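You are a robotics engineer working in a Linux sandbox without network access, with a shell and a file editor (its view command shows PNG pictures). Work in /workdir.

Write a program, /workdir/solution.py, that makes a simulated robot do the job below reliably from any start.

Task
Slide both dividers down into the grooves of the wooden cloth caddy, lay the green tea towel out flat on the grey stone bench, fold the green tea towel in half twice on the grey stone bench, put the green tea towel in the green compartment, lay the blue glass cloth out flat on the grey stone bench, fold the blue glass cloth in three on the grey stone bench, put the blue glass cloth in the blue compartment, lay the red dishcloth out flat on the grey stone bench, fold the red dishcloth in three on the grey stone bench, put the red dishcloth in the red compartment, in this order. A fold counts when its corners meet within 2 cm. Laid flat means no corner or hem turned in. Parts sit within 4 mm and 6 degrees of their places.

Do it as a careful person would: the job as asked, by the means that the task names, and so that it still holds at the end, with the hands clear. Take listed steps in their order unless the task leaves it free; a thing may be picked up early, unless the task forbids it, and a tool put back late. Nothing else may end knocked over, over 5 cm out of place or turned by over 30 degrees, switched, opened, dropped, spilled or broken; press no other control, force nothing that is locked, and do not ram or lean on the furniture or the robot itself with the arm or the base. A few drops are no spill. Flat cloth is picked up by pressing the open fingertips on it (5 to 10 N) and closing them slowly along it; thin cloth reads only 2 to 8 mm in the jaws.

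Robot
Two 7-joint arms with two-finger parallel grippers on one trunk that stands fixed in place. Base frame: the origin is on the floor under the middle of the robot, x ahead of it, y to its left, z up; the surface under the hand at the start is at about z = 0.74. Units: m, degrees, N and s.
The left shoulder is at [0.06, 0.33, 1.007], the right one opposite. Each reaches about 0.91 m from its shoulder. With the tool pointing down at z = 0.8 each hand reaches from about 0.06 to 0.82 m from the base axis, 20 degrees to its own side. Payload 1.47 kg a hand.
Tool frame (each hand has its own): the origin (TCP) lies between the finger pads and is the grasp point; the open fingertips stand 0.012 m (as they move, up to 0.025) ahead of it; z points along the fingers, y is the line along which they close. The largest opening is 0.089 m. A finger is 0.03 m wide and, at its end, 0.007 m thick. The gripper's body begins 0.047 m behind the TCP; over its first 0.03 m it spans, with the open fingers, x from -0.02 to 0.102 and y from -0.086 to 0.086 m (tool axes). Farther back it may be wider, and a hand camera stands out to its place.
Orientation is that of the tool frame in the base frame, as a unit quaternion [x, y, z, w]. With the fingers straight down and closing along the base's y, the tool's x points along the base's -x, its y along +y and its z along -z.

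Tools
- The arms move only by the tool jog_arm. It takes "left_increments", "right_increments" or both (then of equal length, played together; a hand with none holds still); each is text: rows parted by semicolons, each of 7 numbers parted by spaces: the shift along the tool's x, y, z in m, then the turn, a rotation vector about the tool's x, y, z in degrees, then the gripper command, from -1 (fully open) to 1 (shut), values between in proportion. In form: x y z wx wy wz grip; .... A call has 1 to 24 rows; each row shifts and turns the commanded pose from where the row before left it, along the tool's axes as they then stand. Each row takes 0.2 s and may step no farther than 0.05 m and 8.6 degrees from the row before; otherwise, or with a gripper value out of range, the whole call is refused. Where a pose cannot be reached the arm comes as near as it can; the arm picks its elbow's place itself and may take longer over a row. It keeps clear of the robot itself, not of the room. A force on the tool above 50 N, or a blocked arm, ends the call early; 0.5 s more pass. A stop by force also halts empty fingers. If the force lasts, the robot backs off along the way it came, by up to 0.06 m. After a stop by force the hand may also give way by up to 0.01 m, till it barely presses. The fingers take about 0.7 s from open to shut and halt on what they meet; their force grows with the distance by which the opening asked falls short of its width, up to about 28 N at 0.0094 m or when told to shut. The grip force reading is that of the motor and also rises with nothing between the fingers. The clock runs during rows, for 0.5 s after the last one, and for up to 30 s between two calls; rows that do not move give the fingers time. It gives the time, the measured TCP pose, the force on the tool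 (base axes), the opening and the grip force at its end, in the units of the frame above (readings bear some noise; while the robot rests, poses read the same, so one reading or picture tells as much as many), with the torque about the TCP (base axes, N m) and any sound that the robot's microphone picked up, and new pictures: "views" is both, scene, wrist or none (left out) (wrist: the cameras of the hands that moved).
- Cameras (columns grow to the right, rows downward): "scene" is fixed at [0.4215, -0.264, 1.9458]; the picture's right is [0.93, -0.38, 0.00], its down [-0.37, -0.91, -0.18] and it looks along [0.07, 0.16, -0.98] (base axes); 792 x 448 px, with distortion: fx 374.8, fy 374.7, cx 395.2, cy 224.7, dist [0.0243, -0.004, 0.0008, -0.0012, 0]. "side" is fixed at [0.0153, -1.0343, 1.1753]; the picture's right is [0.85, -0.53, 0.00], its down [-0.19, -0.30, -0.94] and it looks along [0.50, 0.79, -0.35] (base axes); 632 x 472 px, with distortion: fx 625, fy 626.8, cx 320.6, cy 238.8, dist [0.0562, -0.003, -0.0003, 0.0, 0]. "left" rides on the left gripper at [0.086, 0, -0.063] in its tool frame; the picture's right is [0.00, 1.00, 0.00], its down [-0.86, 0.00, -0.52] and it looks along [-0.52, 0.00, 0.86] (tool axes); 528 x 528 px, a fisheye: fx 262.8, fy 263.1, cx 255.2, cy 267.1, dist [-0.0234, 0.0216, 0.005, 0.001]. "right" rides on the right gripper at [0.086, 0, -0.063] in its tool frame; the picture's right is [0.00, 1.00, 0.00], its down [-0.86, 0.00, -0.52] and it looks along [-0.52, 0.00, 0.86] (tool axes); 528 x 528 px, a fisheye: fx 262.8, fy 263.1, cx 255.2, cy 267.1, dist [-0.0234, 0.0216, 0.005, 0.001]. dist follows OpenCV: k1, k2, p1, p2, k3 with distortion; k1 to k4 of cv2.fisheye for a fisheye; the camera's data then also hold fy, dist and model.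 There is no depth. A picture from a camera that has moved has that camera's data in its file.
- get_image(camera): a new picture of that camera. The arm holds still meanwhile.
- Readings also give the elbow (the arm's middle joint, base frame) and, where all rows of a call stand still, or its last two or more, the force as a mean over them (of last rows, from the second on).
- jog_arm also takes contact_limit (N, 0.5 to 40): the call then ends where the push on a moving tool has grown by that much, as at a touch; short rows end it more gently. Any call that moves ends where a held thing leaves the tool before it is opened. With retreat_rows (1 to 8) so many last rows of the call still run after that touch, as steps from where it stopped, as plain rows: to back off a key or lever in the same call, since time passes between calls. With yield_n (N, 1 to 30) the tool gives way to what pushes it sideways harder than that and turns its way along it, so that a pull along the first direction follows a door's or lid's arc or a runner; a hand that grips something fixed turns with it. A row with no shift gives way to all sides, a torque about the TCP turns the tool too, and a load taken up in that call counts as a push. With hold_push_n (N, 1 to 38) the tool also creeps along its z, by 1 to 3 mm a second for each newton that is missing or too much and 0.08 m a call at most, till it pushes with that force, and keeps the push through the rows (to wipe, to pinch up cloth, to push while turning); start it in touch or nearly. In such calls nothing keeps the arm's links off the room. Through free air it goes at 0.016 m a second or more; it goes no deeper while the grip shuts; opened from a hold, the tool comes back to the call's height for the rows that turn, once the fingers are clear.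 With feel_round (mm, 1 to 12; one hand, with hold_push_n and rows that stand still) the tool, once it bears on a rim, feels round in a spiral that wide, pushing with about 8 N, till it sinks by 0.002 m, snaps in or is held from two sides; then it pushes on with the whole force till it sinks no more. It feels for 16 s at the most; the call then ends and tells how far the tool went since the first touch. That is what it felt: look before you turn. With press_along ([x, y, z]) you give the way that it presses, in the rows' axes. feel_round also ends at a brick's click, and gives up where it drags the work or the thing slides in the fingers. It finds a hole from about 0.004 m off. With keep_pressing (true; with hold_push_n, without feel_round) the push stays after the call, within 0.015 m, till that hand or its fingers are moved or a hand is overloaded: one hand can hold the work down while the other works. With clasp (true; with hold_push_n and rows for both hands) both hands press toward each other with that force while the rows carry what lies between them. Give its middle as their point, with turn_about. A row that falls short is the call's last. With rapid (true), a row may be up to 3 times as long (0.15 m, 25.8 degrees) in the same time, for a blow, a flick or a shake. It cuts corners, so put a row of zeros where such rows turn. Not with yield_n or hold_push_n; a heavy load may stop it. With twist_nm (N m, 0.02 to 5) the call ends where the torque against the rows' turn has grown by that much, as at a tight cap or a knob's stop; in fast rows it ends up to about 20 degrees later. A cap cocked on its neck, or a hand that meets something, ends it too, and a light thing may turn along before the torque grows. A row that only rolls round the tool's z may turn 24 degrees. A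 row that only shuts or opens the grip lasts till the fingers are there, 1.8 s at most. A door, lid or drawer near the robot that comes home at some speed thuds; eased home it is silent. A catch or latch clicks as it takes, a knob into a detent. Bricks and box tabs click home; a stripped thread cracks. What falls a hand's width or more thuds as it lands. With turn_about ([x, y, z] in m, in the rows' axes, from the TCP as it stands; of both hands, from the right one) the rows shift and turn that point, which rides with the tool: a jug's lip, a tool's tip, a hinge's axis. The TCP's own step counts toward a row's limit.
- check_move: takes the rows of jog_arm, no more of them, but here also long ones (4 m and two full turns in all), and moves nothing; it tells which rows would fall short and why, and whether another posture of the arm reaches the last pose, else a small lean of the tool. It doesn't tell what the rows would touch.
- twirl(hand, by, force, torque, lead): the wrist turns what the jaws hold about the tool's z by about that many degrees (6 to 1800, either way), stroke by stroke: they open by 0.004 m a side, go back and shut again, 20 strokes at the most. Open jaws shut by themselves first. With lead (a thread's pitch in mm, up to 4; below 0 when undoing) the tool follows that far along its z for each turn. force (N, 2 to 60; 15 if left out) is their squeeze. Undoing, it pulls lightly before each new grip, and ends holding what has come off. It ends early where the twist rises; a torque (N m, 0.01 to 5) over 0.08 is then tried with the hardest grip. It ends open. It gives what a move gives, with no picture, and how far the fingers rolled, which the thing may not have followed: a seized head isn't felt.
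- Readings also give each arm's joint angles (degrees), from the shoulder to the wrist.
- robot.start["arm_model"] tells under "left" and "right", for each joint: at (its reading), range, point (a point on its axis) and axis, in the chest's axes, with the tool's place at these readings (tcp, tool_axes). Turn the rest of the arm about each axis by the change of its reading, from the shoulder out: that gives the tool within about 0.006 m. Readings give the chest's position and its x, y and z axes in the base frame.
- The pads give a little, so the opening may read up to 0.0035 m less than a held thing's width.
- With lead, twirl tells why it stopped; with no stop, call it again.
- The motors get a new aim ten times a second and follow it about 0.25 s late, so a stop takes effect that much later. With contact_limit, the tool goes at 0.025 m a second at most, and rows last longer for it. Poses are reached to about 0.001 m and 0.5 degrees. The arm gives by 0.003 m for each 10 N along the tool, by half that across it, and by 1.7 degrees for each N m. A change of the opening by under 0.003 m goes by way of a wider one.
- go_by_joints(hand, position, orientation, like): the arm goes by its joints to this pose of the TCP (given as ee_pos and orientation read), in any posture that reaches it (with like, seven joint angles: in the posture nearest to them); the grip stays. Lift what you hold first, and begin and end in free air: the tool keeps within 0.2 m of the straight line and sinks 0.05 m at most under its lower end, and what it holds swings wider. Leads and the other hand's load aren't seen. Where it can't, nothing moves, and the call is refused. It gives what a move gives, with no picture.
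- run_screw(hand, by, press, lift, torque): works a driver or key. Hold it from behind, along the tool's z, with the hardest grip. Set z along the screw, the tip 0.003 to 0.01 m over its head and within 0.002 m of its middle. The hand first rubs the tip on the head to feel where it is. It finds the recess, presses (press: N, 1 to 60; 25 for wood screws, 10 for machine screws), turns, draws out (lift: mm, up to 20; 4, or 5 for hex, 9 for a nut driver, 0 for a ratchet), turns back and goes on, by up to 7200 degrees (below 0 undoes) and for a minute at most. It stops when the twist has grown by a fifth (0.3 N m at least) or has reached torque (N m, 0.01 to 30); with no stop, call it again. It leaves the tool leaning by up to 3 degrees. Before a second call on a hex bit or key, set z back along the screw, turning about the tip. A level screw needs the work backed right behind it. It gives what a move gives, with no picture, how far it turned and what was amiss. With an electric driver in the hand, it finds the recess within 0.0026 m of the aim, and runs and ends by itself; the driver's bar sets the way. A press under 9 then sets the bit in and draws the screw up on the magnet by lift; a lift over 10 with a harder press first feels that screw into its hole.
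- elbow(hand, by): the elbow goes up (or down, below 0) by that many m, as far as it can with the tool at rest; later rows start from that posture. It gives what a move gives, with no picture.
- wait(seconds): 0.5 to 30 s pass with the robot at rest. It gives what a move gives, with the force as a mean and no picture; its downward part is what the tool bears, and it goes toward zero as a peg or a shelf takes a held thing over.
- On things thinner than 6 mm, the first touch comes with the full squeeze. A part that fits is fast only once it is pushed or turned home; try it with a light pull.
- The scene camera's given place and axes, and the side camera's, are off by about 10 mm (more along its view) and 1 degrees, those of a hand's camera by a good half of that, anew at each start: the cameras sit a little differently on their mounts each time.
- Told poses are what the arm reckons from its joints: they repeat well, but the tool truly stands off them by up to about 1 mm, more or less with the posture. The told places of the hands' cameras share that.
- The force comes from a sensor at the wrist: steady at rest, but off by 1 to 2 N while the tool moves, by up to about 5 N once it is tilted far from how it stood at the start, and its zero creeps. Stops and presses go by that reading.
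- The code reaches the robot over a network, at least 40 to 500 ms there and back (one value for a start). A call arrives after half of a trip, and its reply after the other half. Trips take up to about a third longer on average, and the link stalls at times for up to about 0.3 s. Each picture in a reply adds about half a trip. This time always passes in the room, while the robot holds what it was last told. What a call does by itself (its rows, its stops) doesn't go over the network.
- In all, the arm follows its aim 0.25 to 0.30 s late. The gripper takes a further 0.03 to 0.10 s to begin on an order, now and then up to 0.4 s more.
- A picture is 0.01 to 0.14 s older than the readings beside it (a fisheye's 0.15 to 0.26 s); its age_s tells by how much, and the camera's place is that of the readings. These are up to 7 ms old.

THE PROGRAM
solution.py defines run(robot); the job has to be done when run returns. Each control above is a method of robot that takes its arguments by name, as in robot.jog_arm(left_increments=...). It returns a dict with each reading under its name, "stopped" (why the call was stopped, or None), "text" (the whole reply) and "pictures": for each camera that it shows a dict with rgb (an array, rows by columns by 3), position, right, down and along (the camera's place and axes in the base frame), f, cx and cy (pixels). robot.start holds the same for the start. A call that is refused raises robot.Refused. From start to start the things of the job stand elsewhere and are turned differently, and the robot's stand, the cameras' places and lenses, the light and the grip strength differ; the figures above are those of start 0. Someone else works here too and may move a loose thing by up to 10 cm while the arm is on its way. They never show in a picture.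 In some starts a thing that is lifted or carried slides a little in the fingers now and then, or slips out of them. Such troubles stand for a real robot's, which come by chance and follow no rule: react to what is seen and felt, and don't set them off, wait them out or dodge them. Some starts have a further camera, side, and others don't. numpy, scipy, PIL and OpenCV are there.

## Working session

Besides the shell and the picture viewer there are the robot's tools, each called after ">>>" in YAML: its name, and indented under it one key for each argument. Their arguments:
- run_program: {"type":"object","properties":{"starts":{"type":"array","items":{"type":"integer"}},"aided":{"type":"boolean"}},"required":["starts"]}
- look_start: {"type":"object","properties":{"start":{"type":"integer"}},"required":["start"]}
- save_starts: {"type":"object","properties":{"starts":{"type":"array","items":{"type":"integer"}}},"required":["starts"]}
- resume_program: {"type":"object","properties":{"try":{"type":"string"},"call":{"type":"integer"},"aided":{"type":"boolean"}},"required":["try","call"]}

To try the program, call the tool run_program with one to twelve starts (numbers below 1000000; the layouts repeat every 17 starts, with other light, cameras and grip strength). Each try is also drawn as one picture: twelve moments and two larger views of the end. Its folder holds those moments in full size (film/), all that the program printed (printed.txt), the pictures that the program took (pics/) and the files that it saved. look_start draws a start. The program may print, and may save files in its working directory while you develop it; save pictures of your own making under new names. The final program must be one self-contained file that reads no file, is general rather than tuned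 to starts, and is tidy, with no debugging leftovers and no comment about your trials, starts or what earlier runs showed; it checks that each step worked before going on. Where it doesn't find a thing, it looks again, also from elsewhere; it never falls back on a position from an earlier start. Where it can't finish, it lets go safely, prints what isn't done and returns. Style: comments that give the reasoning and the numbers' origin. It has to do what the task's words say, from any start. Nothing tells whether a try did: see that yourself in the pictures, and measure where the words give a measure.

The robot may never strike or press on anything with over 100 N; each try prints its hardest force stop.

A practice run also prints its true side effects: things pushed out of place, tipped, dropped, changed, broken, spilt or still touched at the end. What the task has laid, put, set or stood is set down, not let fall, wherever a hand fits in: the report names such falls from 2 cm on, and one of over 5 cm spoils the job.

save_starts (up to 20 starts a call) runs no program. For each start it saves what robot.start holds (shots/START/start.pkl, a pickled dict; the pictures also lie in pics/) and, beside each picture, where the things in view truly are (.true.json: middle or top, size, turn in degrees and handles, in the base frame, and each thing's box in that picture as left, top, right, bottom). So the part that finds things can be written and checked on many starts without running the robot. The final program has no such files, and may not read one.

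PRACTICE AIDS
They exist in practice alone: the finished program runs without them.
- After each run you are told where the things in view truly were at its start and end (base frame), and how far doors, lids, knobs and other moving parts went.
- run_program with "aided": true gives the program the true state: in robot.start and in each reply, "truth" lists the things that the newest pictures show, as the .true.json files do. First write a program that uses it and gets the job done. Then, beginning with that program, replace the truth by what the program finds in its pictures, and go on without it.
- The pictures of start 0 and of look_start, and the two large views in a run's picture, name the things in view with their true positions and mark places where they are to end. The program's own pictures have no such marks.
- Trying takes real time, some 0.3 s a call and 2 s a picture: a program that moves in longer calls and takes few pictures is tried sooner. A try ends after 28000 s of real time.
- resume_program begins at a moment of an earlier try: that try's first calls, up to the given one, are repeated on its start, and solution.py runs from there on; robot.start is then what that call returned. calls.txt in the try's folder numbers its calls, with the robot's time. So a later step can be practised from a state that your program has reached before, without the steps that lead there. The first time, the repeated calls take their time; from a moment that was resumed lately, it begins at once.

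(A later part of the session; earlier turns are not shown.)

View /tmp/m.png

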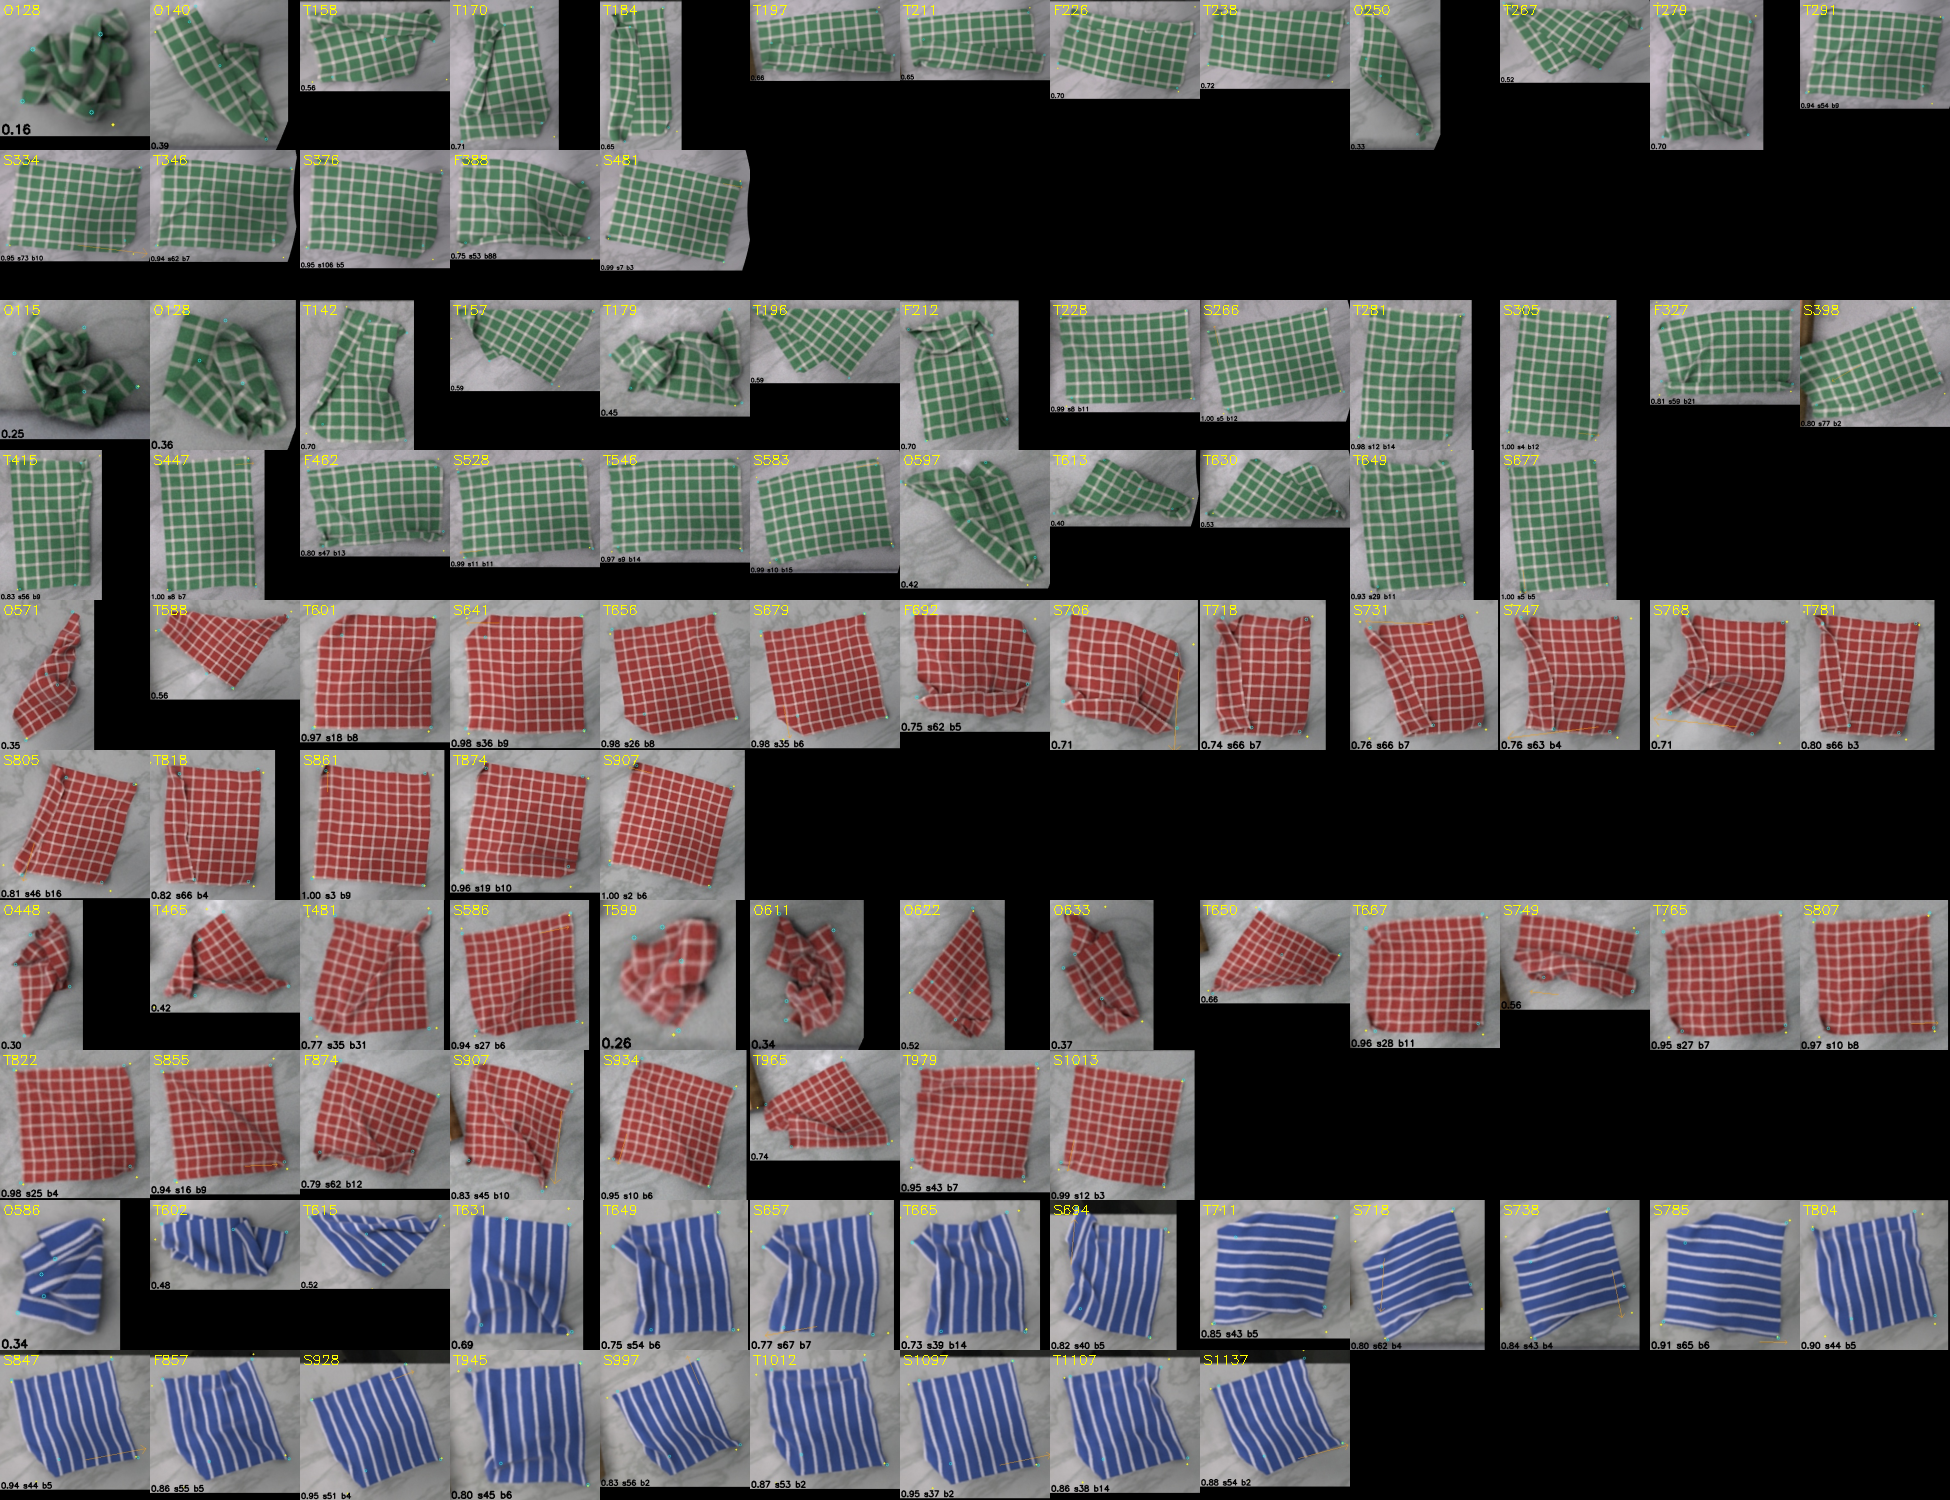

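```bash
cd /workdir/dev; wc -l src/*; cat src/a_motion.py
```

```text
   340 src/a_motion.py
    90 src/b_vision.py
   260 src/c_caddy.py
   146 src/d_outline.py
   131 src/e_work.py
   220 src/f_dividers.py
   303 src/g_hands.py
   291 src/h_cloth.py
   172 src/i_fold.py
    58 src/j_job.py
  2011 total
import itertools
import re
import time

import cv2
import numpy as np
from scipy import ndimage
from scipy.optimize import least_squares
from scipy.spatial.transform import Rotation

HANDS = ("left", "right")
OTHER = {"left": "right", "right": "left"}
SIDE = {"left": 1.0, "right": -1.0}
FULL_GAP = 0.089
EMPTY_GAP = 0.0008  # cloth reads 2 mm or more in the jaws
UPPER_ARM, FOREARM = 0.298, 0.351
BENCH_Z = 0.74
BASE_PLATE_Z = 0.728  # the plate on which the arms stand
CORNERS = np.array([[-1, -1], [1, -1], [1, 1], [-1, 1]])
UP = np.array([0.0, 0.0, 1.0])


class Trouble(Exception):
    """A step went wrong in a way that calls for a new look and a new attempt."""


class NoRoom(Trouble):
    """A move was not begun, because an arm would have hit something."""


# ---------------------------------------------------------------- geometry

def norm(v):
    return float(np.linalg.norm(v))


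def unit(v):
    return np.asarray(v, float) / max(norm(v), 1e-9)


def heading(deg):
    return np.array([np.cos(np.radians(deg)), np.sin(np.radians(deg))])


def bearing(v):
    return float(np.degrees(np.arctan2(v[1], v[0])))


def across(v):
    return np.array([-v[1], v[0]])


def wrap(deg, period=360.0):
    return (deg + period / 2) % period - period / 2


def at(xy, z):
    """Plan positions (one or many) lifted to the height z."""
    xy = np.asarray(xy, float)[..., :2]
    return np.concatenate([xy, np.broadcast_to(z, xy.shape[:-1])[..., None]], axis=-1)


def fit_line(points):
    """A point on the best line through the points, and its direction from the first to the last."""
    middle = points.mean(axis=0)
    direction = np.linalg.svd(points - middle, full_matrices=False)[2][0]
    return middle, direction * np.sign(direction @ (points[-1] - points[0]))


def crossing(first, second):
    (p, a), (q, b) = first, second
    return p + a * np.linalg.lstsq(np.column_stack([a, -b]), q - p, rcond=None)[0][0]


def turned(rotvec_deg):
    return cv2.Rodrigues(np.radians(np.asarray(rotvec_deg, float)))[0]


def tool_axes(yaw, lean=(0.0, 0.0)):
    """Fingers down, turned by yaw, then swung |lean| degrees toward the plan direction lean.

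    The camera then looks toward heading(yaw) and the jaws close across that direction.
    """
    return turned([lean[1], -lean[0], 0]) @ turned([0, 0, yaw]) @ np.diag([-1.0, 1.0, -1.0])


def tip_length(gap):
    """Fingertips ahead of the TCP: an arc from 25 mm (shut) to 12 mm (open), per the data sheet."""
    return 0.025 - 0.013 * (gap / FULL_GAP) ** 2.6


class Pose:
    """Where a hand is or shall go. yaw is not wrapped, so that it also tells the way round."""

    def __init__(self, p, yaw, lean=(0.0, 0.0), gap=0.0):
        self.p, self.yaw = np.array(p, float), float(yaw)
        self.lean, self.gap = np.array(lean, float), float(gap)

    def but(self, **changes):
        return Pose(**{**vars(self), **changes})

    def shifted(self, by):
        return self.but(p=self.p + by)

    def opened(self, gap):
        return tip_pose(self.tip, self.yaw, self.lean, gap)

    def toward(self, goal, part):
        return Pose(**{k: v + (vars(goal)[k] - v) * part for k, v in vars(self).items()})

    @property
    def axes(self):
        return tool_axes(self.yaw, self.lean)

    @property
    def tip(self):
        return self.p + self.axes[:, 2] * tip_length(self.gap)


def tip_pose(tip, yaw, lean=(0.0, 0.0), gap=0.0):
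    """The pose that brings the point between the fingertips to tip."""
    return Pose(np.asarray(tip) - tool_axes(yaw, lean)[:, 2] * tip_length(gap), yaw, lean, gap)


# ---------------------------------------------------------------- arms

class Arms:
    """Turns poses in the base frame into rows of jog_arm, and keeps the newest readings."""

    def __init__(self, robot):
        self.robot, self.read = robot, robot.start
        chest = np.array(self.read["chest position"])
        model = robot.start["arm_model"]
        self.shoulder = {h: chest + model[h]["point"][0] for h in HANDS}
        # The arms are mirror images: their first and last joints count in opposite senses.
        self.sense = {h: model[h]["axis"][0][2] for h in HANDS}
        self.asked_gap = {h: FULL_GAP for h in HANDS}

    def gap(self, hand):
        return self.read[hand + "_finger_gap"]

    def holds(self, hand):
        return self.asked_gap[hand] == 0 and self.gap(hand) > EMPTY_GAP

    def force(self, hand):
        return np.array(self.read[hand + "_contact_force"])

    def axes(self, hand):
        return Rotation.from_quat(self.read[hand + "_orientation"]).as_matrix()

    def pose(self, hand):
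        p, axes = np.array(self.read[hand + "_ee_pos"]), self.axes(hand)
        lean = unit(axes[:2, 2]) * np.degrees(np.arctan2(norm(axes[:2, 2]), -axes[2, 2]))
        yaw = bearing(-(turned([lean[1], -lean[0], 0]).T @ axes)[:, 0])
        by_wrist = self.middle_yaw(hand, p) - self.sense[hand] * self.read[hand + "_joint angles"][6]
        return Pose(p, by_wrist + wrap(yaw - by_wrist), lean, self.asked_gap[hand])

    def middle_yaw(self, hand, p):
        """The yaw at which the last joint stands mid-range; it turns 175 degrees either way."""
        return bearing(np.asarray(p)[:2] - self.shoulder[hand][:2]) + 180

    def yaws(self, hand, p, yaw, period=180.0, slack=25.0):
        """All yaws equal to this one, up to period, that leave the last joint some slack."""
        middle = self.middle_yaw(hand, p)
        options = middle + wrap(yaw - middle, period) + period * np.arange(-2, 3)
        return [float(y) for y in options if abs(y - middle) <= 175 - slack]

    def wrist(self, hand, pose):
        """By arm_model it lies 0.247 m behind the TCP and 0.076 m off the tool's axis, on the near side."""
        along = pose.axes[:, 2]
        behind = pose.p - 0.247 * along
        radial = unit(behind[:2] - self.shoulder[hand][:2])
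        return behind - 0.076 * unit(np.cross(along, [-radial[1], radial[0], 0]))

    def stretch(self, hand, pose):
        """Distance from shoulder to wrist: 0.644 m when the arm is straight."""
        return norm(self.wrist(hand, pose) - self.shoulder[hand])

    def body(self, hand, pose):
        """Centres and radii of spheres that cover the hand and, with the elbow upright, the forearm."""
        finger, link = pose.gap / 2 + 0.005, 0.03 + 0.4 * pose.gap
        parts = np.array([[0, finger, 0, 0.017], [0, -finger, 0, 0.017], [0, link, -0.05, 0.022],
                          [0, -link, -0.05, 0.022], [0.086, 0, -0.066, 0.024], [-0.045, 0, -0.07, 0.022],
                          [0, 0.02, -0.1, 0.043], [0, -0.02, -0.1, 0.043], [0, 0, -0.16, 0.05], [0, 0, -0.235, 0.058]])
        wrist = self.wrist(hand, pose)
        out = wrist - self.shoulder[hand]
        part = (UPPER_ARM ** 2 - FOREARM ** 2 + out @ out) / (2 * out @ out)
        rise = np.sqrt(max(UPPER_ARM ** 2 - part ** 2 * out @ out, 0))
        elbow = self.shoulder[hand] + part * out + rise * unit(UP - out * out[2] / (out @ out))
        return (np.vstack([pose.p + parts[:, :3] @ pose.axes.T, np.linspace(wrist, elbow, 5)]),
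                np.r_[parts[:, 3], np.linspace(0.06, 0.08, 5)])

    def margins(self, poses):
        """The distances that the arms keep from each other and from the room, with these poses."""
        bodies = {h: self.body(h, poses.get(h) or self.pose(h)) for h in HANDS}
        (left, left_radii), (right, right_radii) = bodies.values()
        apart = np.linalg.norm(left[:, None] - right, axis=-1) - left_radii[:, None] - right_radii
        # The fingers, first in a body, are there to touch things.
        room = [self.room_around(bodies[h][0][2:]) - bodies[h][1][2:] for h in poses]
        return np.concatenate([apart.min(axis=0), *room, [self.elbow_room(h, bodies[h][0]) for h in poses]])

    def elbow_room(self, hand, body):
        """The elbow has its housing on one side, out to 0.115 m, and it wanders. Once the upper arm
        tips back past the vertical, the elbow gives way sideways rather than backward."""
        wrist, elbow, shoulder = body[-5], body[-1], self.shoulder[hand]
        back = max((elbow - shoulder)[:2] @ heading(self.middle_yaw(hand, wrist)), 0)
        sideways = shoulder + [0, SIDE[hand] * 1.2 * back, UPPER_ARM]
        return float((self.room_around(np.array([elbow, sideways])) - [0.152, 0.12]).min())

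    def clearance(self, poses):
        return float(self.margins(poses).min())

    def room_around(self, points):
        """How far each point is from what stands in the room."""
        raise NotImplementedError

    def mind_elbow(self):
        """Straight moves let the left elbow wander toward the wall, by some 6 mm a row. Near the
        wall it is raised upright again. Tells how many rows may pass before the next such check."""
        def spare():
            return self.room_around(np.array([self.read["left_elbow"]]))[0] - 0.135

        if spare() < 0.035 and self.read["left_elbow"][1] - self.body("left", self.pose("left"))[0][-1, 1] > 0.015:
            before = spare()  #DEV
            self.read = self.robot.elbow(hand="left", by=0.08)
            DEV.log("ELBOW", round(before, 3), round(spare(), 3))  #DEV
        return int(np.clip(spare() / 0.005, 6, 24))

    def check_way(self, track):
        """The robot's own guard knows neither the room nor the cameras on the hands."""
        least = min(0.0, self.clearance(track[0]) - 0.003)
        if any(self.clearance(poses) < least for poses in track[1:]):
            DEV.log("NO ROOM", np.argmin([self.clearance(p) for p in track]), len(track), round(min(self.clearance(p) for p in track), 3), {h[0]: (p.p, round(p.yaw), p.lean.round()) for h, p in track[-1].items()})  #DEV
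            raise NoRoom("there is no room for that move")

    def reaches(self, hand, pose):
        return 0.16 < self.stretch(hand, pose) < 0.632

    def within_reach(self, hand, pose):
        """The pose, leaning outward about the fingertips no more than the arm needs."""
        outward = heading(self.middle_yaw(hand, pose.p) - 180)
        for degrees in range(0, 56, 2):
            option = tip_pose(pose.tip, pose.yaw, pose.lean + outward * degrees, pose.gap)
            if self.stretch(hand, option) < 0.625:
                break
        return option

    def play(self, rows, **options):
        """rows: for each hand a list of (shift, turn, opening) in tool axes."""
        text = {h + "_increments": "; ".join(
            " ".join(f"{v:.5f}" for v in (*shift, *turn, np.clip(1 - 2 * gap / FULL_GAP, -1, 1)))
            for shift, turn, gap in rows[h]) for h in rows}
        self.read = self.robot.jog_arm(**text, **options)
        for hand in rows:
            self.asked_gap[hand] = rows[hand][-1][2]
        return self.read["stopped"]

    def track(self, waypoints, speed):
        """Poses row by row, on straight lines from where the hands are through waypoints ({hand: Pose})."""
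        hands = [h for h in HANDS if any(h in w for w in waypoints)]
        track = [{h: self.pose(h) for h in hands}]
        for waypoint in waypoints:
            start = track[-1]
            goal = {**start, **waypoint}
            # A row lasts 0.2 s and may hold 0.05 m and 8.6 degrees.
            count = max(max(norm(goal[h].p - start[h].p) / (0.2 * speed),
                            norm([goal[h].yaw - start[h].yaw, *(goal[h].lean - start[h].lean)]) / 8.0)
                        for h in hands)
            count = max(1, int(np.ceil(count)))
            track += [{h: start[h].toward(goal[h], (i + 1) / count) for h in hands} for i in range(count)]
        return track

    def eased(self, track):
        """The track with the same fingertips, but the wrists swung as far as reach and room demand."""
        def posed(change):
            return {h: tip_pose(p.tip, p.yaw + c[0], p.lean + c[1:], p.gap)
                    for (h, p), c in zip(wanted.items(), change.reshape(-1, 3))}

        def faults(change):
            poses = posed(change)
            limits = [(self.stretch(h, p) - 0.618, 0.22 - self.stretch(h, p),
                       (abs(p.yaw - self.middle_yaw(h, p.p)) - 158) / 1000) for h, p in poses.items()]
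            excess = np.maximum(np.r_[np.ravel(limits), 0.012 - self.margins(poses)], 0)
            return np.r_[excess / 0.003, change / 30, (change - before) / 40]

        out, before = track[:1], np.zeros(3 * len(track[0]))
        for wanted in track[1:]:
            if norm(faults(before)) > 0.01:
                before = least_squares(faults, before, method="lm", ftol=1e-3, max_nfev=60).x
            out.append(posed(before))
        return out

    def carry(self, *waypoints, speed=0.24, **options):
        """Like move, where only the fingertips' way matters."""
        return self.move(*self.eased(self.track(waypoints, 0.9 * speed))[1:], speed=speed, **options)

    def move(self, *waypoints, speed=0.24, **options):
        """Go through waypoints in straight lines. Tells whether a touch ended it."""
        track = self.track(waypoints, speed)
        hands = list(track[0])
        self.check_way(track)
        while len(track) > 1:
            count = self.mind_elbow() if "left" in hands and not options else 24
            rows = {h: [(a[h].axes.T @ (b[h].p - a[h].p),
                         Rotation.from_matrix(a[h].axes.T @ b[h].axes).as_rotvec(degrees=True), b[h].gap)
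                        for a, b in zip(track, track[1:count + 1])] for h in hands}
            loaded = [h for h in HANDS if self.holds(h)]
            stopped = self.play(rows, **options)
            if not stopped:
                track = track[count:]
            elif "left the tool" in stopped and all(self.gap(h) > EMPTY_GAP for h in loaded):
                # Fingers that merely rested on something set this stop off too, as they rise.
                track = self.track(track[int(re.search(r"row (\d+)", stopped + "row 1")[1]):], speed)
            elif "contact_limit" in options:
                return True
            else:
                raise Trouble(stopped)
        return False

    def go(self, hand, *poses, **options):
        return self.move(*({hand: pose} for pose in poses), **options)

    def set_gap(self, gaps):
        self.play({h: [(np.zeros(3), np.zeros(3), gap)] for h, gap in gaps.items()})

    def swing(self, hand, pose):
        """Go there through free air and arrive with the elbow upright, where it clears the walls.
        Straight moves let the elbow wander, so every cycle of work holds one of these."""
        self.check_way([{hand: self.pose(hand).toward(pose, part)} for part in np.linspace(0, 1, 10)])
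        middle, sense = self.middle_yaw(hand, pose.p), self.sense[hand]
        upright = [sense * (middle - 180), 10.0, 0.0, 100.0, 0.0, 80.0, sense * (middle - pose.yaw)]
        try:
            self.read = self.robot.go_by_joints(hand=hand, position=pose.p.tolist(), like=upright,
                                                orientation=Rotation.from_matrix(pose.axes).as_quat().tolist())
        except self.robot.Refused as e:  #DEV
            DEV.log("SWING REFUSED", e); self.go(hand, pose.but(gap=self.asked_gap[hand]))  #DEV
        except self.robot.Refused:
            self.go(hand, pose.but(gap=self.asked_gap[hand]))
        if self.read["stopped"]:
            raise Trouble(self.read["stopped"])
```

```bash
cd /workdir/dev; cat src/g_hands.py
```

```text
# ---------------------------------------------------------------- handling cloth

PITCHES = (0, -10, 10, -20, 20, -30, -40)  # the other way the camera would soon reach the bench
FIRM_GAP = 0.0017  # less in the jaws is a shred of hem, which will slip out
OVERHANG = 0.022  # so much cloth juts out over an edge and droops only 5 mm
BITE = 0.018  # and so much of that comes between the pads
TIP_EDGE = 0.011  # half the width of a fingertip


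class Hold:
    """Where to pinch: the spot, the bearing of the ridge that the jaws raise, and their opening.
    way is a shift along the bench for which the hand must have room too."""

    def __init__(self, xy, ridge, gap=0.04, leeway=22, floor=BENCH_Z, way=None):
        self.xy, self.ridge, self.gap, self.leeway, self.floor = np.array(xy, float), ridge, gap, leeway, floor
        self.stations = [np.zeros(3)] if way is None else [np.zeros(3), at(way, 0)]


def corner_hold(tip, leeway=22):
    """A ridge along the bisector can be smoothed out again, whereas one across it leaves a dog's ear."""
    return Hold(tip.xy - 0.024 * heading(tip.outward), tip.outward, leeway=leeway)


def either_hand(hold):
    return [{hand: hold} for hand in HANDS]


def resting(xy, yaw, pitch, gap, floor=BENCH_Z):
    """Both fingertips on the floor. Pitched, they touch with their edges on the wrist's side."""
    return tip_pose(at(xy, floor + TIP_EDGE * abs(np.sin(np.radians(pitch)))), yaw, pitch * heading(yaw), gap)


def aloft(xy, height, yaw, lean=(0.0, 0.0)):
    """Shut fingertips at this height over the bench."""
    return tip_pose(at(xy, BENCH_Z + height), yaw, lean)


class Hands(Workplace):
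    """The moves with which cloth is looked at, picked up and put down."""

    def __init__(self, robot):
        super().__init__(robot)
        self.gathered = {}  # how much cloth each hand's last pinch drew together

    def lane_right(self):
        """The lane is the free bench that both hands reach: from this y, beside the caddy, to the wall."""
        return float(self.caddy.to_base(CADDY_HALF * CORNERS)[:, 1].max())

    def lane_middle(self, width):
        """The best y for the middle of something this wide: as near to the robot's middle as there is room."""
        least, most = self.lane_right() + 0.05 + width / 2, self.left_wall - 0.07 - width / 2
        return max(least, 0.03) if least < most else (least + most) / 2

    def travel(self, goals, *then):
        """Bring empty hands to their goals by the first way that has room."""
        now = {h: self.pose(h) for h in goals}

        def raised(poses, apart):
            out = {}
            for h, pose in poses.items():
                p = [min(pose.p[0], self.back - 0.13), min(pose.p[1] + SIDE[h] * apart, self.left_wall - 0.13), max(pose.p[2], 0.9)]
                out[h] = self.within_reach(h, pose.but(p=p, lean=(0, 0)))
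            return out

        ways = [[], [raised(goals, 0.06)], [raised(now, 0.06), raised(goals, 0.06)], [raised(now, 0.2), raised(goals, 0.2)],
                [raised(now, 0.35), raised(goals, 0.35)]]
        for way in ways[:-1]:
            try:
                return self.move(*self.eased(self.track([*way, goals], 0.22))[1:-1], goals, *then)
            except NoRoom:
                pass
        return self.move(*ways[-1], goals, *then)

    def straighten(self):
        for hand in HANDS:
            pose = self.pose(hand)
            if norm(self.body(hand, pose)[0][-1] - self.read[hand + "_elbow"]) > 0.035 or abs(self.read[hand + "_joint angles"][2]) > 25:
                self.swing(hand, pose)

    def aside(self, hand, xy):
        """Where a hand waits while the other one works at xy."""
        if hand == "right":
            return Pose([0.42, min(xy[1] - 0.42, -0.25), 0.98], 170, gap=0.04)
        if xy[1] < self.left_wall - 0.42:
            return Pose([0.49, self.left_wall - 0.13, 1.03], 265, gap=0.04)
        return Pose([0.41, self.left_wall - 0.13, 1.3], 255, gap=0.04)

    def look_down(self, xy, height=0.31):
        """A view of the bench around xy from the left hand, with the right one drawn aside."""
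        xy = np.clip(xy, [0.48, -0.2], [self.back - 0.14, self.left_wall - 0.1])
        self.travel({"left": self.viewpoint("left", xy, height, 270), "right": self.aside("right", xy)})
        self.straighten()
        return self.look("left")

    def lane_views(self):
        return [self.look_down([self.front + 0.28, y], 0.38) for y in (self.lane_right() + 0.15, self.left_wall - 0.16)]

    def look_right(self, xy, height=0.3):
        """A view of the bench around xy from the right hand, beyond the lane."""
        self.travel({"left": self.aside("left", [0, min(xy[1], -0.1)])})
        self.rise("right", 0.92)
        self.swing("right", self.viewpoint("right", xy, height, self.middle_yaw("right", xy) - 30))
        return self.look("right")

    def pinch_poses(self, hand, hold):
        """(cost, pose) of the ways in which a hand can take a hold, best first. The hand may only
        pitch about the closing line, since both fingertips have to bear on the bench."""
        options = []
        for twist in (t for t in (0, 22, -22, 45, -45, 68, -68, 90) if abs(t) <= hold.leeway):
            for yaw in self.yaws(hand, hold.xy, hold.ridge + twist, slack=17):
                for pitch in PITCHES:
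                    pose = resting(hold.xy + TIP_EDGE * np.sign(pitch) * heading(yaw), yaw, pitch, hold.gap, hold.floor)
                    if all(self.can_land(hand, pose.shifted(by), hold.floor > BENCH_Z) for by in hold.stations):
                        cost = (twist / 40) ** 2 + abs(pitch) / 12 + (abs(yaw - self.middle_yaw(hand, hold.xy)) / 170) ** 3
                        options.append((cost, pose))
        return sorted(options, key=lambda option: option[0])

    def fits(self, hand, pose, in_caddy=False):
        """Whether a hand on the bench keeps off the walls and the caddy."""
        centres, radii = self.body(hand, pose)
        room = np.r_[self.from_caddy(centres[:2]) + in_caddy, self.room_around(centres[2:])]
        return min((room - radii).min(), self.elbow_room(hand, centres)) > 0.004

    def can_land(self, hand, pose, in_caddy=False):
        above = pose.shifted(UP * 0.06)
        return self.reaches(hand, above) and self.fits(hand, pose, in_caddy) and self.fits(hand, above, in_caddy)

    def pair_plan(self, holds, extra_cost=lambda hand, pose: 0.0):
        """(cost, poses) of the cheapest way to take {hand: Hold} with room between the hands, or None."""
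        options = {h: sorted(((c + extra_cost(h, p), p) for c, p in self.pinch_poses(h, holds[h])), key=lambda x: x[0])[:20] for h in HANDS}
        pairs = sorted(((a + b, {"left": p, "right": q}) for a, p in options["left"] for b, q in options["right"]), key=lambda x: x[0])
        return next(((cost, poses) for cost, poses in pairs[:120]
                     if all(self.clearance({h: p.shifted(UP * z) for h, p in poses.items()}) > 0.004 for z in (0, 0.06))), None)

    def touch_down(self, poses, newtons, rows=4):
        if any(self.holds(h) for h in poses):
            self.set_gap({h: p.gap for h, p in poses.items()})
        self.travel(*({h: p.shifted(UP * z) for h, p in poses.items()} for z in (0.06, 0.025, 0.012, 0.006)))
        self.press({h: [p.gap] * rows for h, p in poses.items()}, newtons)

    def close_on(self, hands, newtons, still=None):
        """Close the fingers slowly along the cloth that they bear on."""
        gaps = {h: self.asked_gap[h] for h in hands}
        steps = int(min(gaps.values()) / 0.0036)  # steps under 3 mm would go by way of a wider opening
        # Rubbing on the bench can halt the fingers, and they then squeeze only 9.4 mm farther.
        # So the order to shut comes when they are all but there, and again if they still end slack.
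        self.press({h: [*np.linspace(gap, 0.004, steps)[1:], 0] for h, gap in gaps.items()}, newtons, still)
        first = {h: (self.gap(h), self.read[h + "_finger_force"]) for h in hands}  #DEV
        slack = [h for h in hands if self.holds(h) and self.read[h + "_finger_force"] < 15]
        if slack:
            self.press({h: [self.gap(h) + 0.002, 0] for h in slack}, 3)
        DEV.log("PINCH", newtons, " ".join(f"{h[0]} {gaps[h]*1000:.0f} p{norm(self.pose(h).lean):.0f} {first[h][0]*1000:.1f}/{first[h][1]:.0f} ={self.gap(h)*1000:.1f}" for h in hands))  #DEV
        self.gathered.update(gaps)

    def pinch(self, poses, still=None):
        """Press the open fingertips on the cloth and close them, wider each time that they miss."""
        for least in (FIRM_GAP, FIRM_GAP, EMPTY_GAP):
            self.touch_down(poses, 8)
            self.close_on(poses, 8, still)
            poses = {h: p.opened(p.gap + 0.008) for h, p in poses.items() if self.gap(h) < least}
            if not poses:
                return
        raise Trouble("the fingers did not catch the cloth")

    def press(self, gaps, newtons, still=None):
        """Bear on the bench while the fingers go through these openings. With still ({hand: plan direction})
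        a hand moves along, so that the cloth stays where it is on that side of it."""
        rows = {}
        for hand in gaps:
            pose = self.pose(hand)
            side = at(still[hand] if still else (0, 0), 0)
            drift = -0.5 * abs(pose.axes[:, 1] @ unit(side)) * pose.axes.T @ side
            rows[hand] = [(drift * change, np.zeros(3), gap) for gap, change in zip(gaps[hand], np.diff([pose.gap, *gaps[hand]]))]
            rows[hand][-1] = (np.zeros(3), *rows[hand][-1][1:])  # a row without a shift waits for the fingers
        self.play(rows, hold_push_n=newtons)

    def slide_plans(self, hand, hold, way):
        """(cost, poses) of the ways in which a hand can go along with a hold. way: the cloth's frames."""
        spots = [frame.to_base(way[0].to_own(hold.xy)) for frame in way]
        yaws = [y for t in range(-60, 91, 30) if abs(t) <= hold.leeway for y in self.yaws(hand, hold.xy, hold.ridge + t, slack=15)]
        plans = []
        for yaw, wanted in itertools.product(yaws, (0, -20, 20)):
            roll = max(abs(yaw + frame.yaw - self.middle_yaw(hand, xy)) for frame, xy in zip(way, spots))
            poses = []
            for frame, xy in zip(way, spots) if roll < 160 else ():
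                options = (resting(xy, yaw + frame.yaw, pitch, hold.gap) for pitch in sorted(PITCHES, key=lambda p: abs(p - wanted)))
                poses.append(next((p for p in options if self.can_land(hand, p)), None))
                if poses[-1] is None:
                    break
            if poses and poses[-1]:
                plans.append((max(norm(p.lean) for p in poses) / 12 + (roll / 170) ** 3 + abs(wrap(yaw - hold.ridge, 180)) / 200, poses))
        return plans

    def slide(self, choices, middle, goal, turn=0.0, stay=False):
        """Push a cloth about on the bench, so that it turns while its middle goes to goal. choices: the
        {hand: Hold} to pick from. Cloth grips cloth better than stone, so all of it follows, folds and all."""
        count = int(max(norm(goal - middle) / 0.04, abs(turn) / 12)) + 2
        way = [Frame(*(middle + part * (goal - middle)), part * turn) for part in np.linspace(0, 1, count)]
        plans = [(sum(cost for cost, _ in picked), [dict(zip(holds, poses)) for poses in zip(*(poses for _, poses in picked))])
                 for holds in choices for picked in itertools.product(*(self.slide_plans(h, holds[h], way) for h in holds))]
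        track = next((track for _, track in sorted(plans, key=lambda plan: plan[0])
                      if len(track[0]) == 1 or all(self.clearance(poses) > 0.008 for poses in track[::-1])), None)
        if track is None:
            DEV.log("NO SLIDE", middle, goal, turn, [{h[0]: (x[h].xy, len(self.slide_plans(h, x[h], way))) for h in x} for x in choices])  #DEV
            raise NoRoom("the hands cannot slide it there")
        for idle in set(HANDS) - set(track[0]):
            self.travel({idle: self.aside(idle, max((poses[OTHER[idle]].p for poses in track), key=lambda p: SIDE[idle] * p[1]))})
        self.touch_down(track[0], 5)
        sunk = {h: self.pose(h).p - pose.p for h, pose in track[0].items()}
        self.move(*({h: p.shifted(sunk[h]) for h, p in poses.items()} for poses in track[1:]), speed=0.12, hold_push_n=5)
        if not stay:
            self.back_off(sunk)

    def overhang(self, y, colour):
        """How far the cloth juts out, by its dye and its white lines against the shade under the bench."""
        grid = Grid((self.front - 0.06, y - 0.02), (self.front + 0.03, y + 0.02), BENCH_Z + 0.001, 0.001)
        rgb = self.look("right").sample(grid.points)
        level = np.median(rgb[-25:].max(axis=-1))
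        cloth = (tint(rgb, colour) > 0.14) & (rgb.max(axis=-1) > 0.5 * level) | (rgb.max(axis=-1) > 0.8 * level)
        DEV.img("end", np.hstack([rgb, 255 * cloth[..., None].repeat(3, -1)]).repeat(3, 0).repeat(3, 1))  #DEV
        bare = ndimage.uniform_filter1d(cloth.mean(axis=1), 5) < 0.35
        return self.front - grid.xy[bare, 0, 0].max(initial=0)

    def scoop(self, y, colour):
        """The left hand bears on a packet and feeds its end out over the bench's front edge, and the right one
        grips all the layers there.

        The lower finger passes under it as flat as the robot's own base plate allows. Cloth buckles rather
        than slide up the pad, so the finger then rises and levels out about the spot on which the end rests.
        """
        def under(ahead, up, tilt, depth=0.021, gap=0.062):
            along, upper = (np.array([np.cos(a), 0, np.sin(a)]) for a in np.radians([tilt - 90, tilt]))
            return tip_pose([self.front - OVERHANG + ahead, y, BENCH_Z + up] + depth * along + gap / 2 * upper, 270, (tilt, 0), gap)

        self.travel({"right": under(0, 0, 32, -0.06)})
        self.swing("right", under(0, 0, 32, -0.06))
        seen = self.overhang(y, colour)
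        if abs(seen - OVERHANG) > 0.03:
            raise Trouble("the end of the cloth is not at the edge")
        for _ in range(2):
            pin = self.pose("left")
            self.go("left", *[pin.shifted([seen - OVERHANG, 0, 0])] * 2, speed=0.03, hold_push_n=5)
            DEV.log("SCOOP overhang", mm(seen), mm(pin.p[0] - self.pose("left").p[0]))  #DEV
            if seen > 0.005:
                break
            seen = self.overhang(y, colour)  # against the stone, the end did not show
        DEV.snap("right", "scoop0"); DEV.track(DEV.folder)  #DEV
        self.go("right", *(under(-0.007, -0.005, 32, depth) for depth in (0, 0.013, 0.021)), speed=0.12)
        self.go("right", under(-0.002, -0.004, 32), under(-0.002, 0.005, 38, gap=0.052), under(-0.001, 0.014, 46, gap=0.042),
                *(under(0.003, 0.022, 51, gap=gap) for gap in np.linspace(0.032, 0.004, 7)), speed=0.05)
        self.set_gap({"right": 0.0})
        DEV.log("SCOOP first", round(self.gap("right") * 1000, 1), self.read["right_finger_force"])  #DEV
        if self.holds("right") and self.read["right_finger_force"] < 15:  # halted by the first, loose touch
            self.play({"right": [(np.zeros(3), np.zeros(3), gap) for gap in (self.gap("right") + 0.002, 0.0)]})
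        DEV.snap("right", "scoop3"); DEV.log("SCOOP", round(self.gap("right") * 1000, 1), self.read["right_finger_force"], self.force("right")); DEV.track(DEV.folder)  #DEV

    def slip_out(self, forward):
        """Let go of an end: the upper finger lifts off, then the lower one slips out from under it."""
        pose = self.pose("right")
        upper = pose.axes[:, 1] * -np.sign(pose.axes[:2, 1] @ forward)
        wide = [pose.opened(gap).shifted(upper * (gap - 0.004) / 2) for gap in (0.008, 0.016, 0.024, 0.032, 0.032)]
        out = at(0.012 * forward, 0) - 0.035 * pose.axes[:, 2]
        self.go("right", *wide, wide[-1].shifted(out), wide[-1].shifted(out + UP * 0.05), speed=0.08)

    def check_hold(self, hands):
        if not all(self.holds(h) for h in hands):
            raise Trouble("it has slipped out of the fingers")

    def let_go(self, hands, gap=0.04):
        self.set_gap({h: gap for h in hands})
        self.back_off(hands)

    def smooth_off(self, hands, still=None, beyond=0.016):
        """Undo a pinch: the cloth keeps its creases unless the fingers rub them out as they open."""
        self.press({h: [0] * 4 + [*np.linspace(0, self.gathered[h] + beyond, 9)] for h in hands}, 4, still)
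        self.back_off(hands)

    def back_off(self, hands):
        self.carry({h: self.pose(h).shifted(UP * 0.07) for h in hands}, speed=0.15)

    def trail(self, poses_at, length, start, end):
        """Lay down what hangs by this length over start, drawing it to end.

        The way down is flattest where the foot lands, so that the foot is dragged out and not run over.
        """
        along = unit(end - start)
        way = [(start + 0.02 * along, length), (start + 0.11 * along, length - 0.045), (end - 0.04 * along, 0.02), (end, 0.004)]
        self.carry(*(poses_at(xy, height) for xy, height in way), speed=0.18)

    def put_down(self):
        """After a mishap: set down whatever is in the fingers, well inside the bench's edges."""
        for hand in HANDS:
            if self.asked_gap[hand] == 0 and not self.holds(hand):
                self.set_gap({hand: 0.04})
        now = {h: self.pose(h) for h in HANDS if self.holds(h)}
        if not now:
            return
        tips = np.array([pose.tip for pose in now.values()])
        if tips[:, 2].max() > BENCH_Z + 0.02:
            inward = np.maximum([self.front + 0.16, self.lane_right() + 0.06] - tips[:, :2].min(axis=0), 0)
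            self.carry({h: p.shifted(at(inward, 0)) for h, p in now.items()},
                       {h: aloft(p.tip[:2] + inward, 0.01, p.yaw) for h, p in now.items()}, speed=0.15)
        self.smooth_off(now)
```

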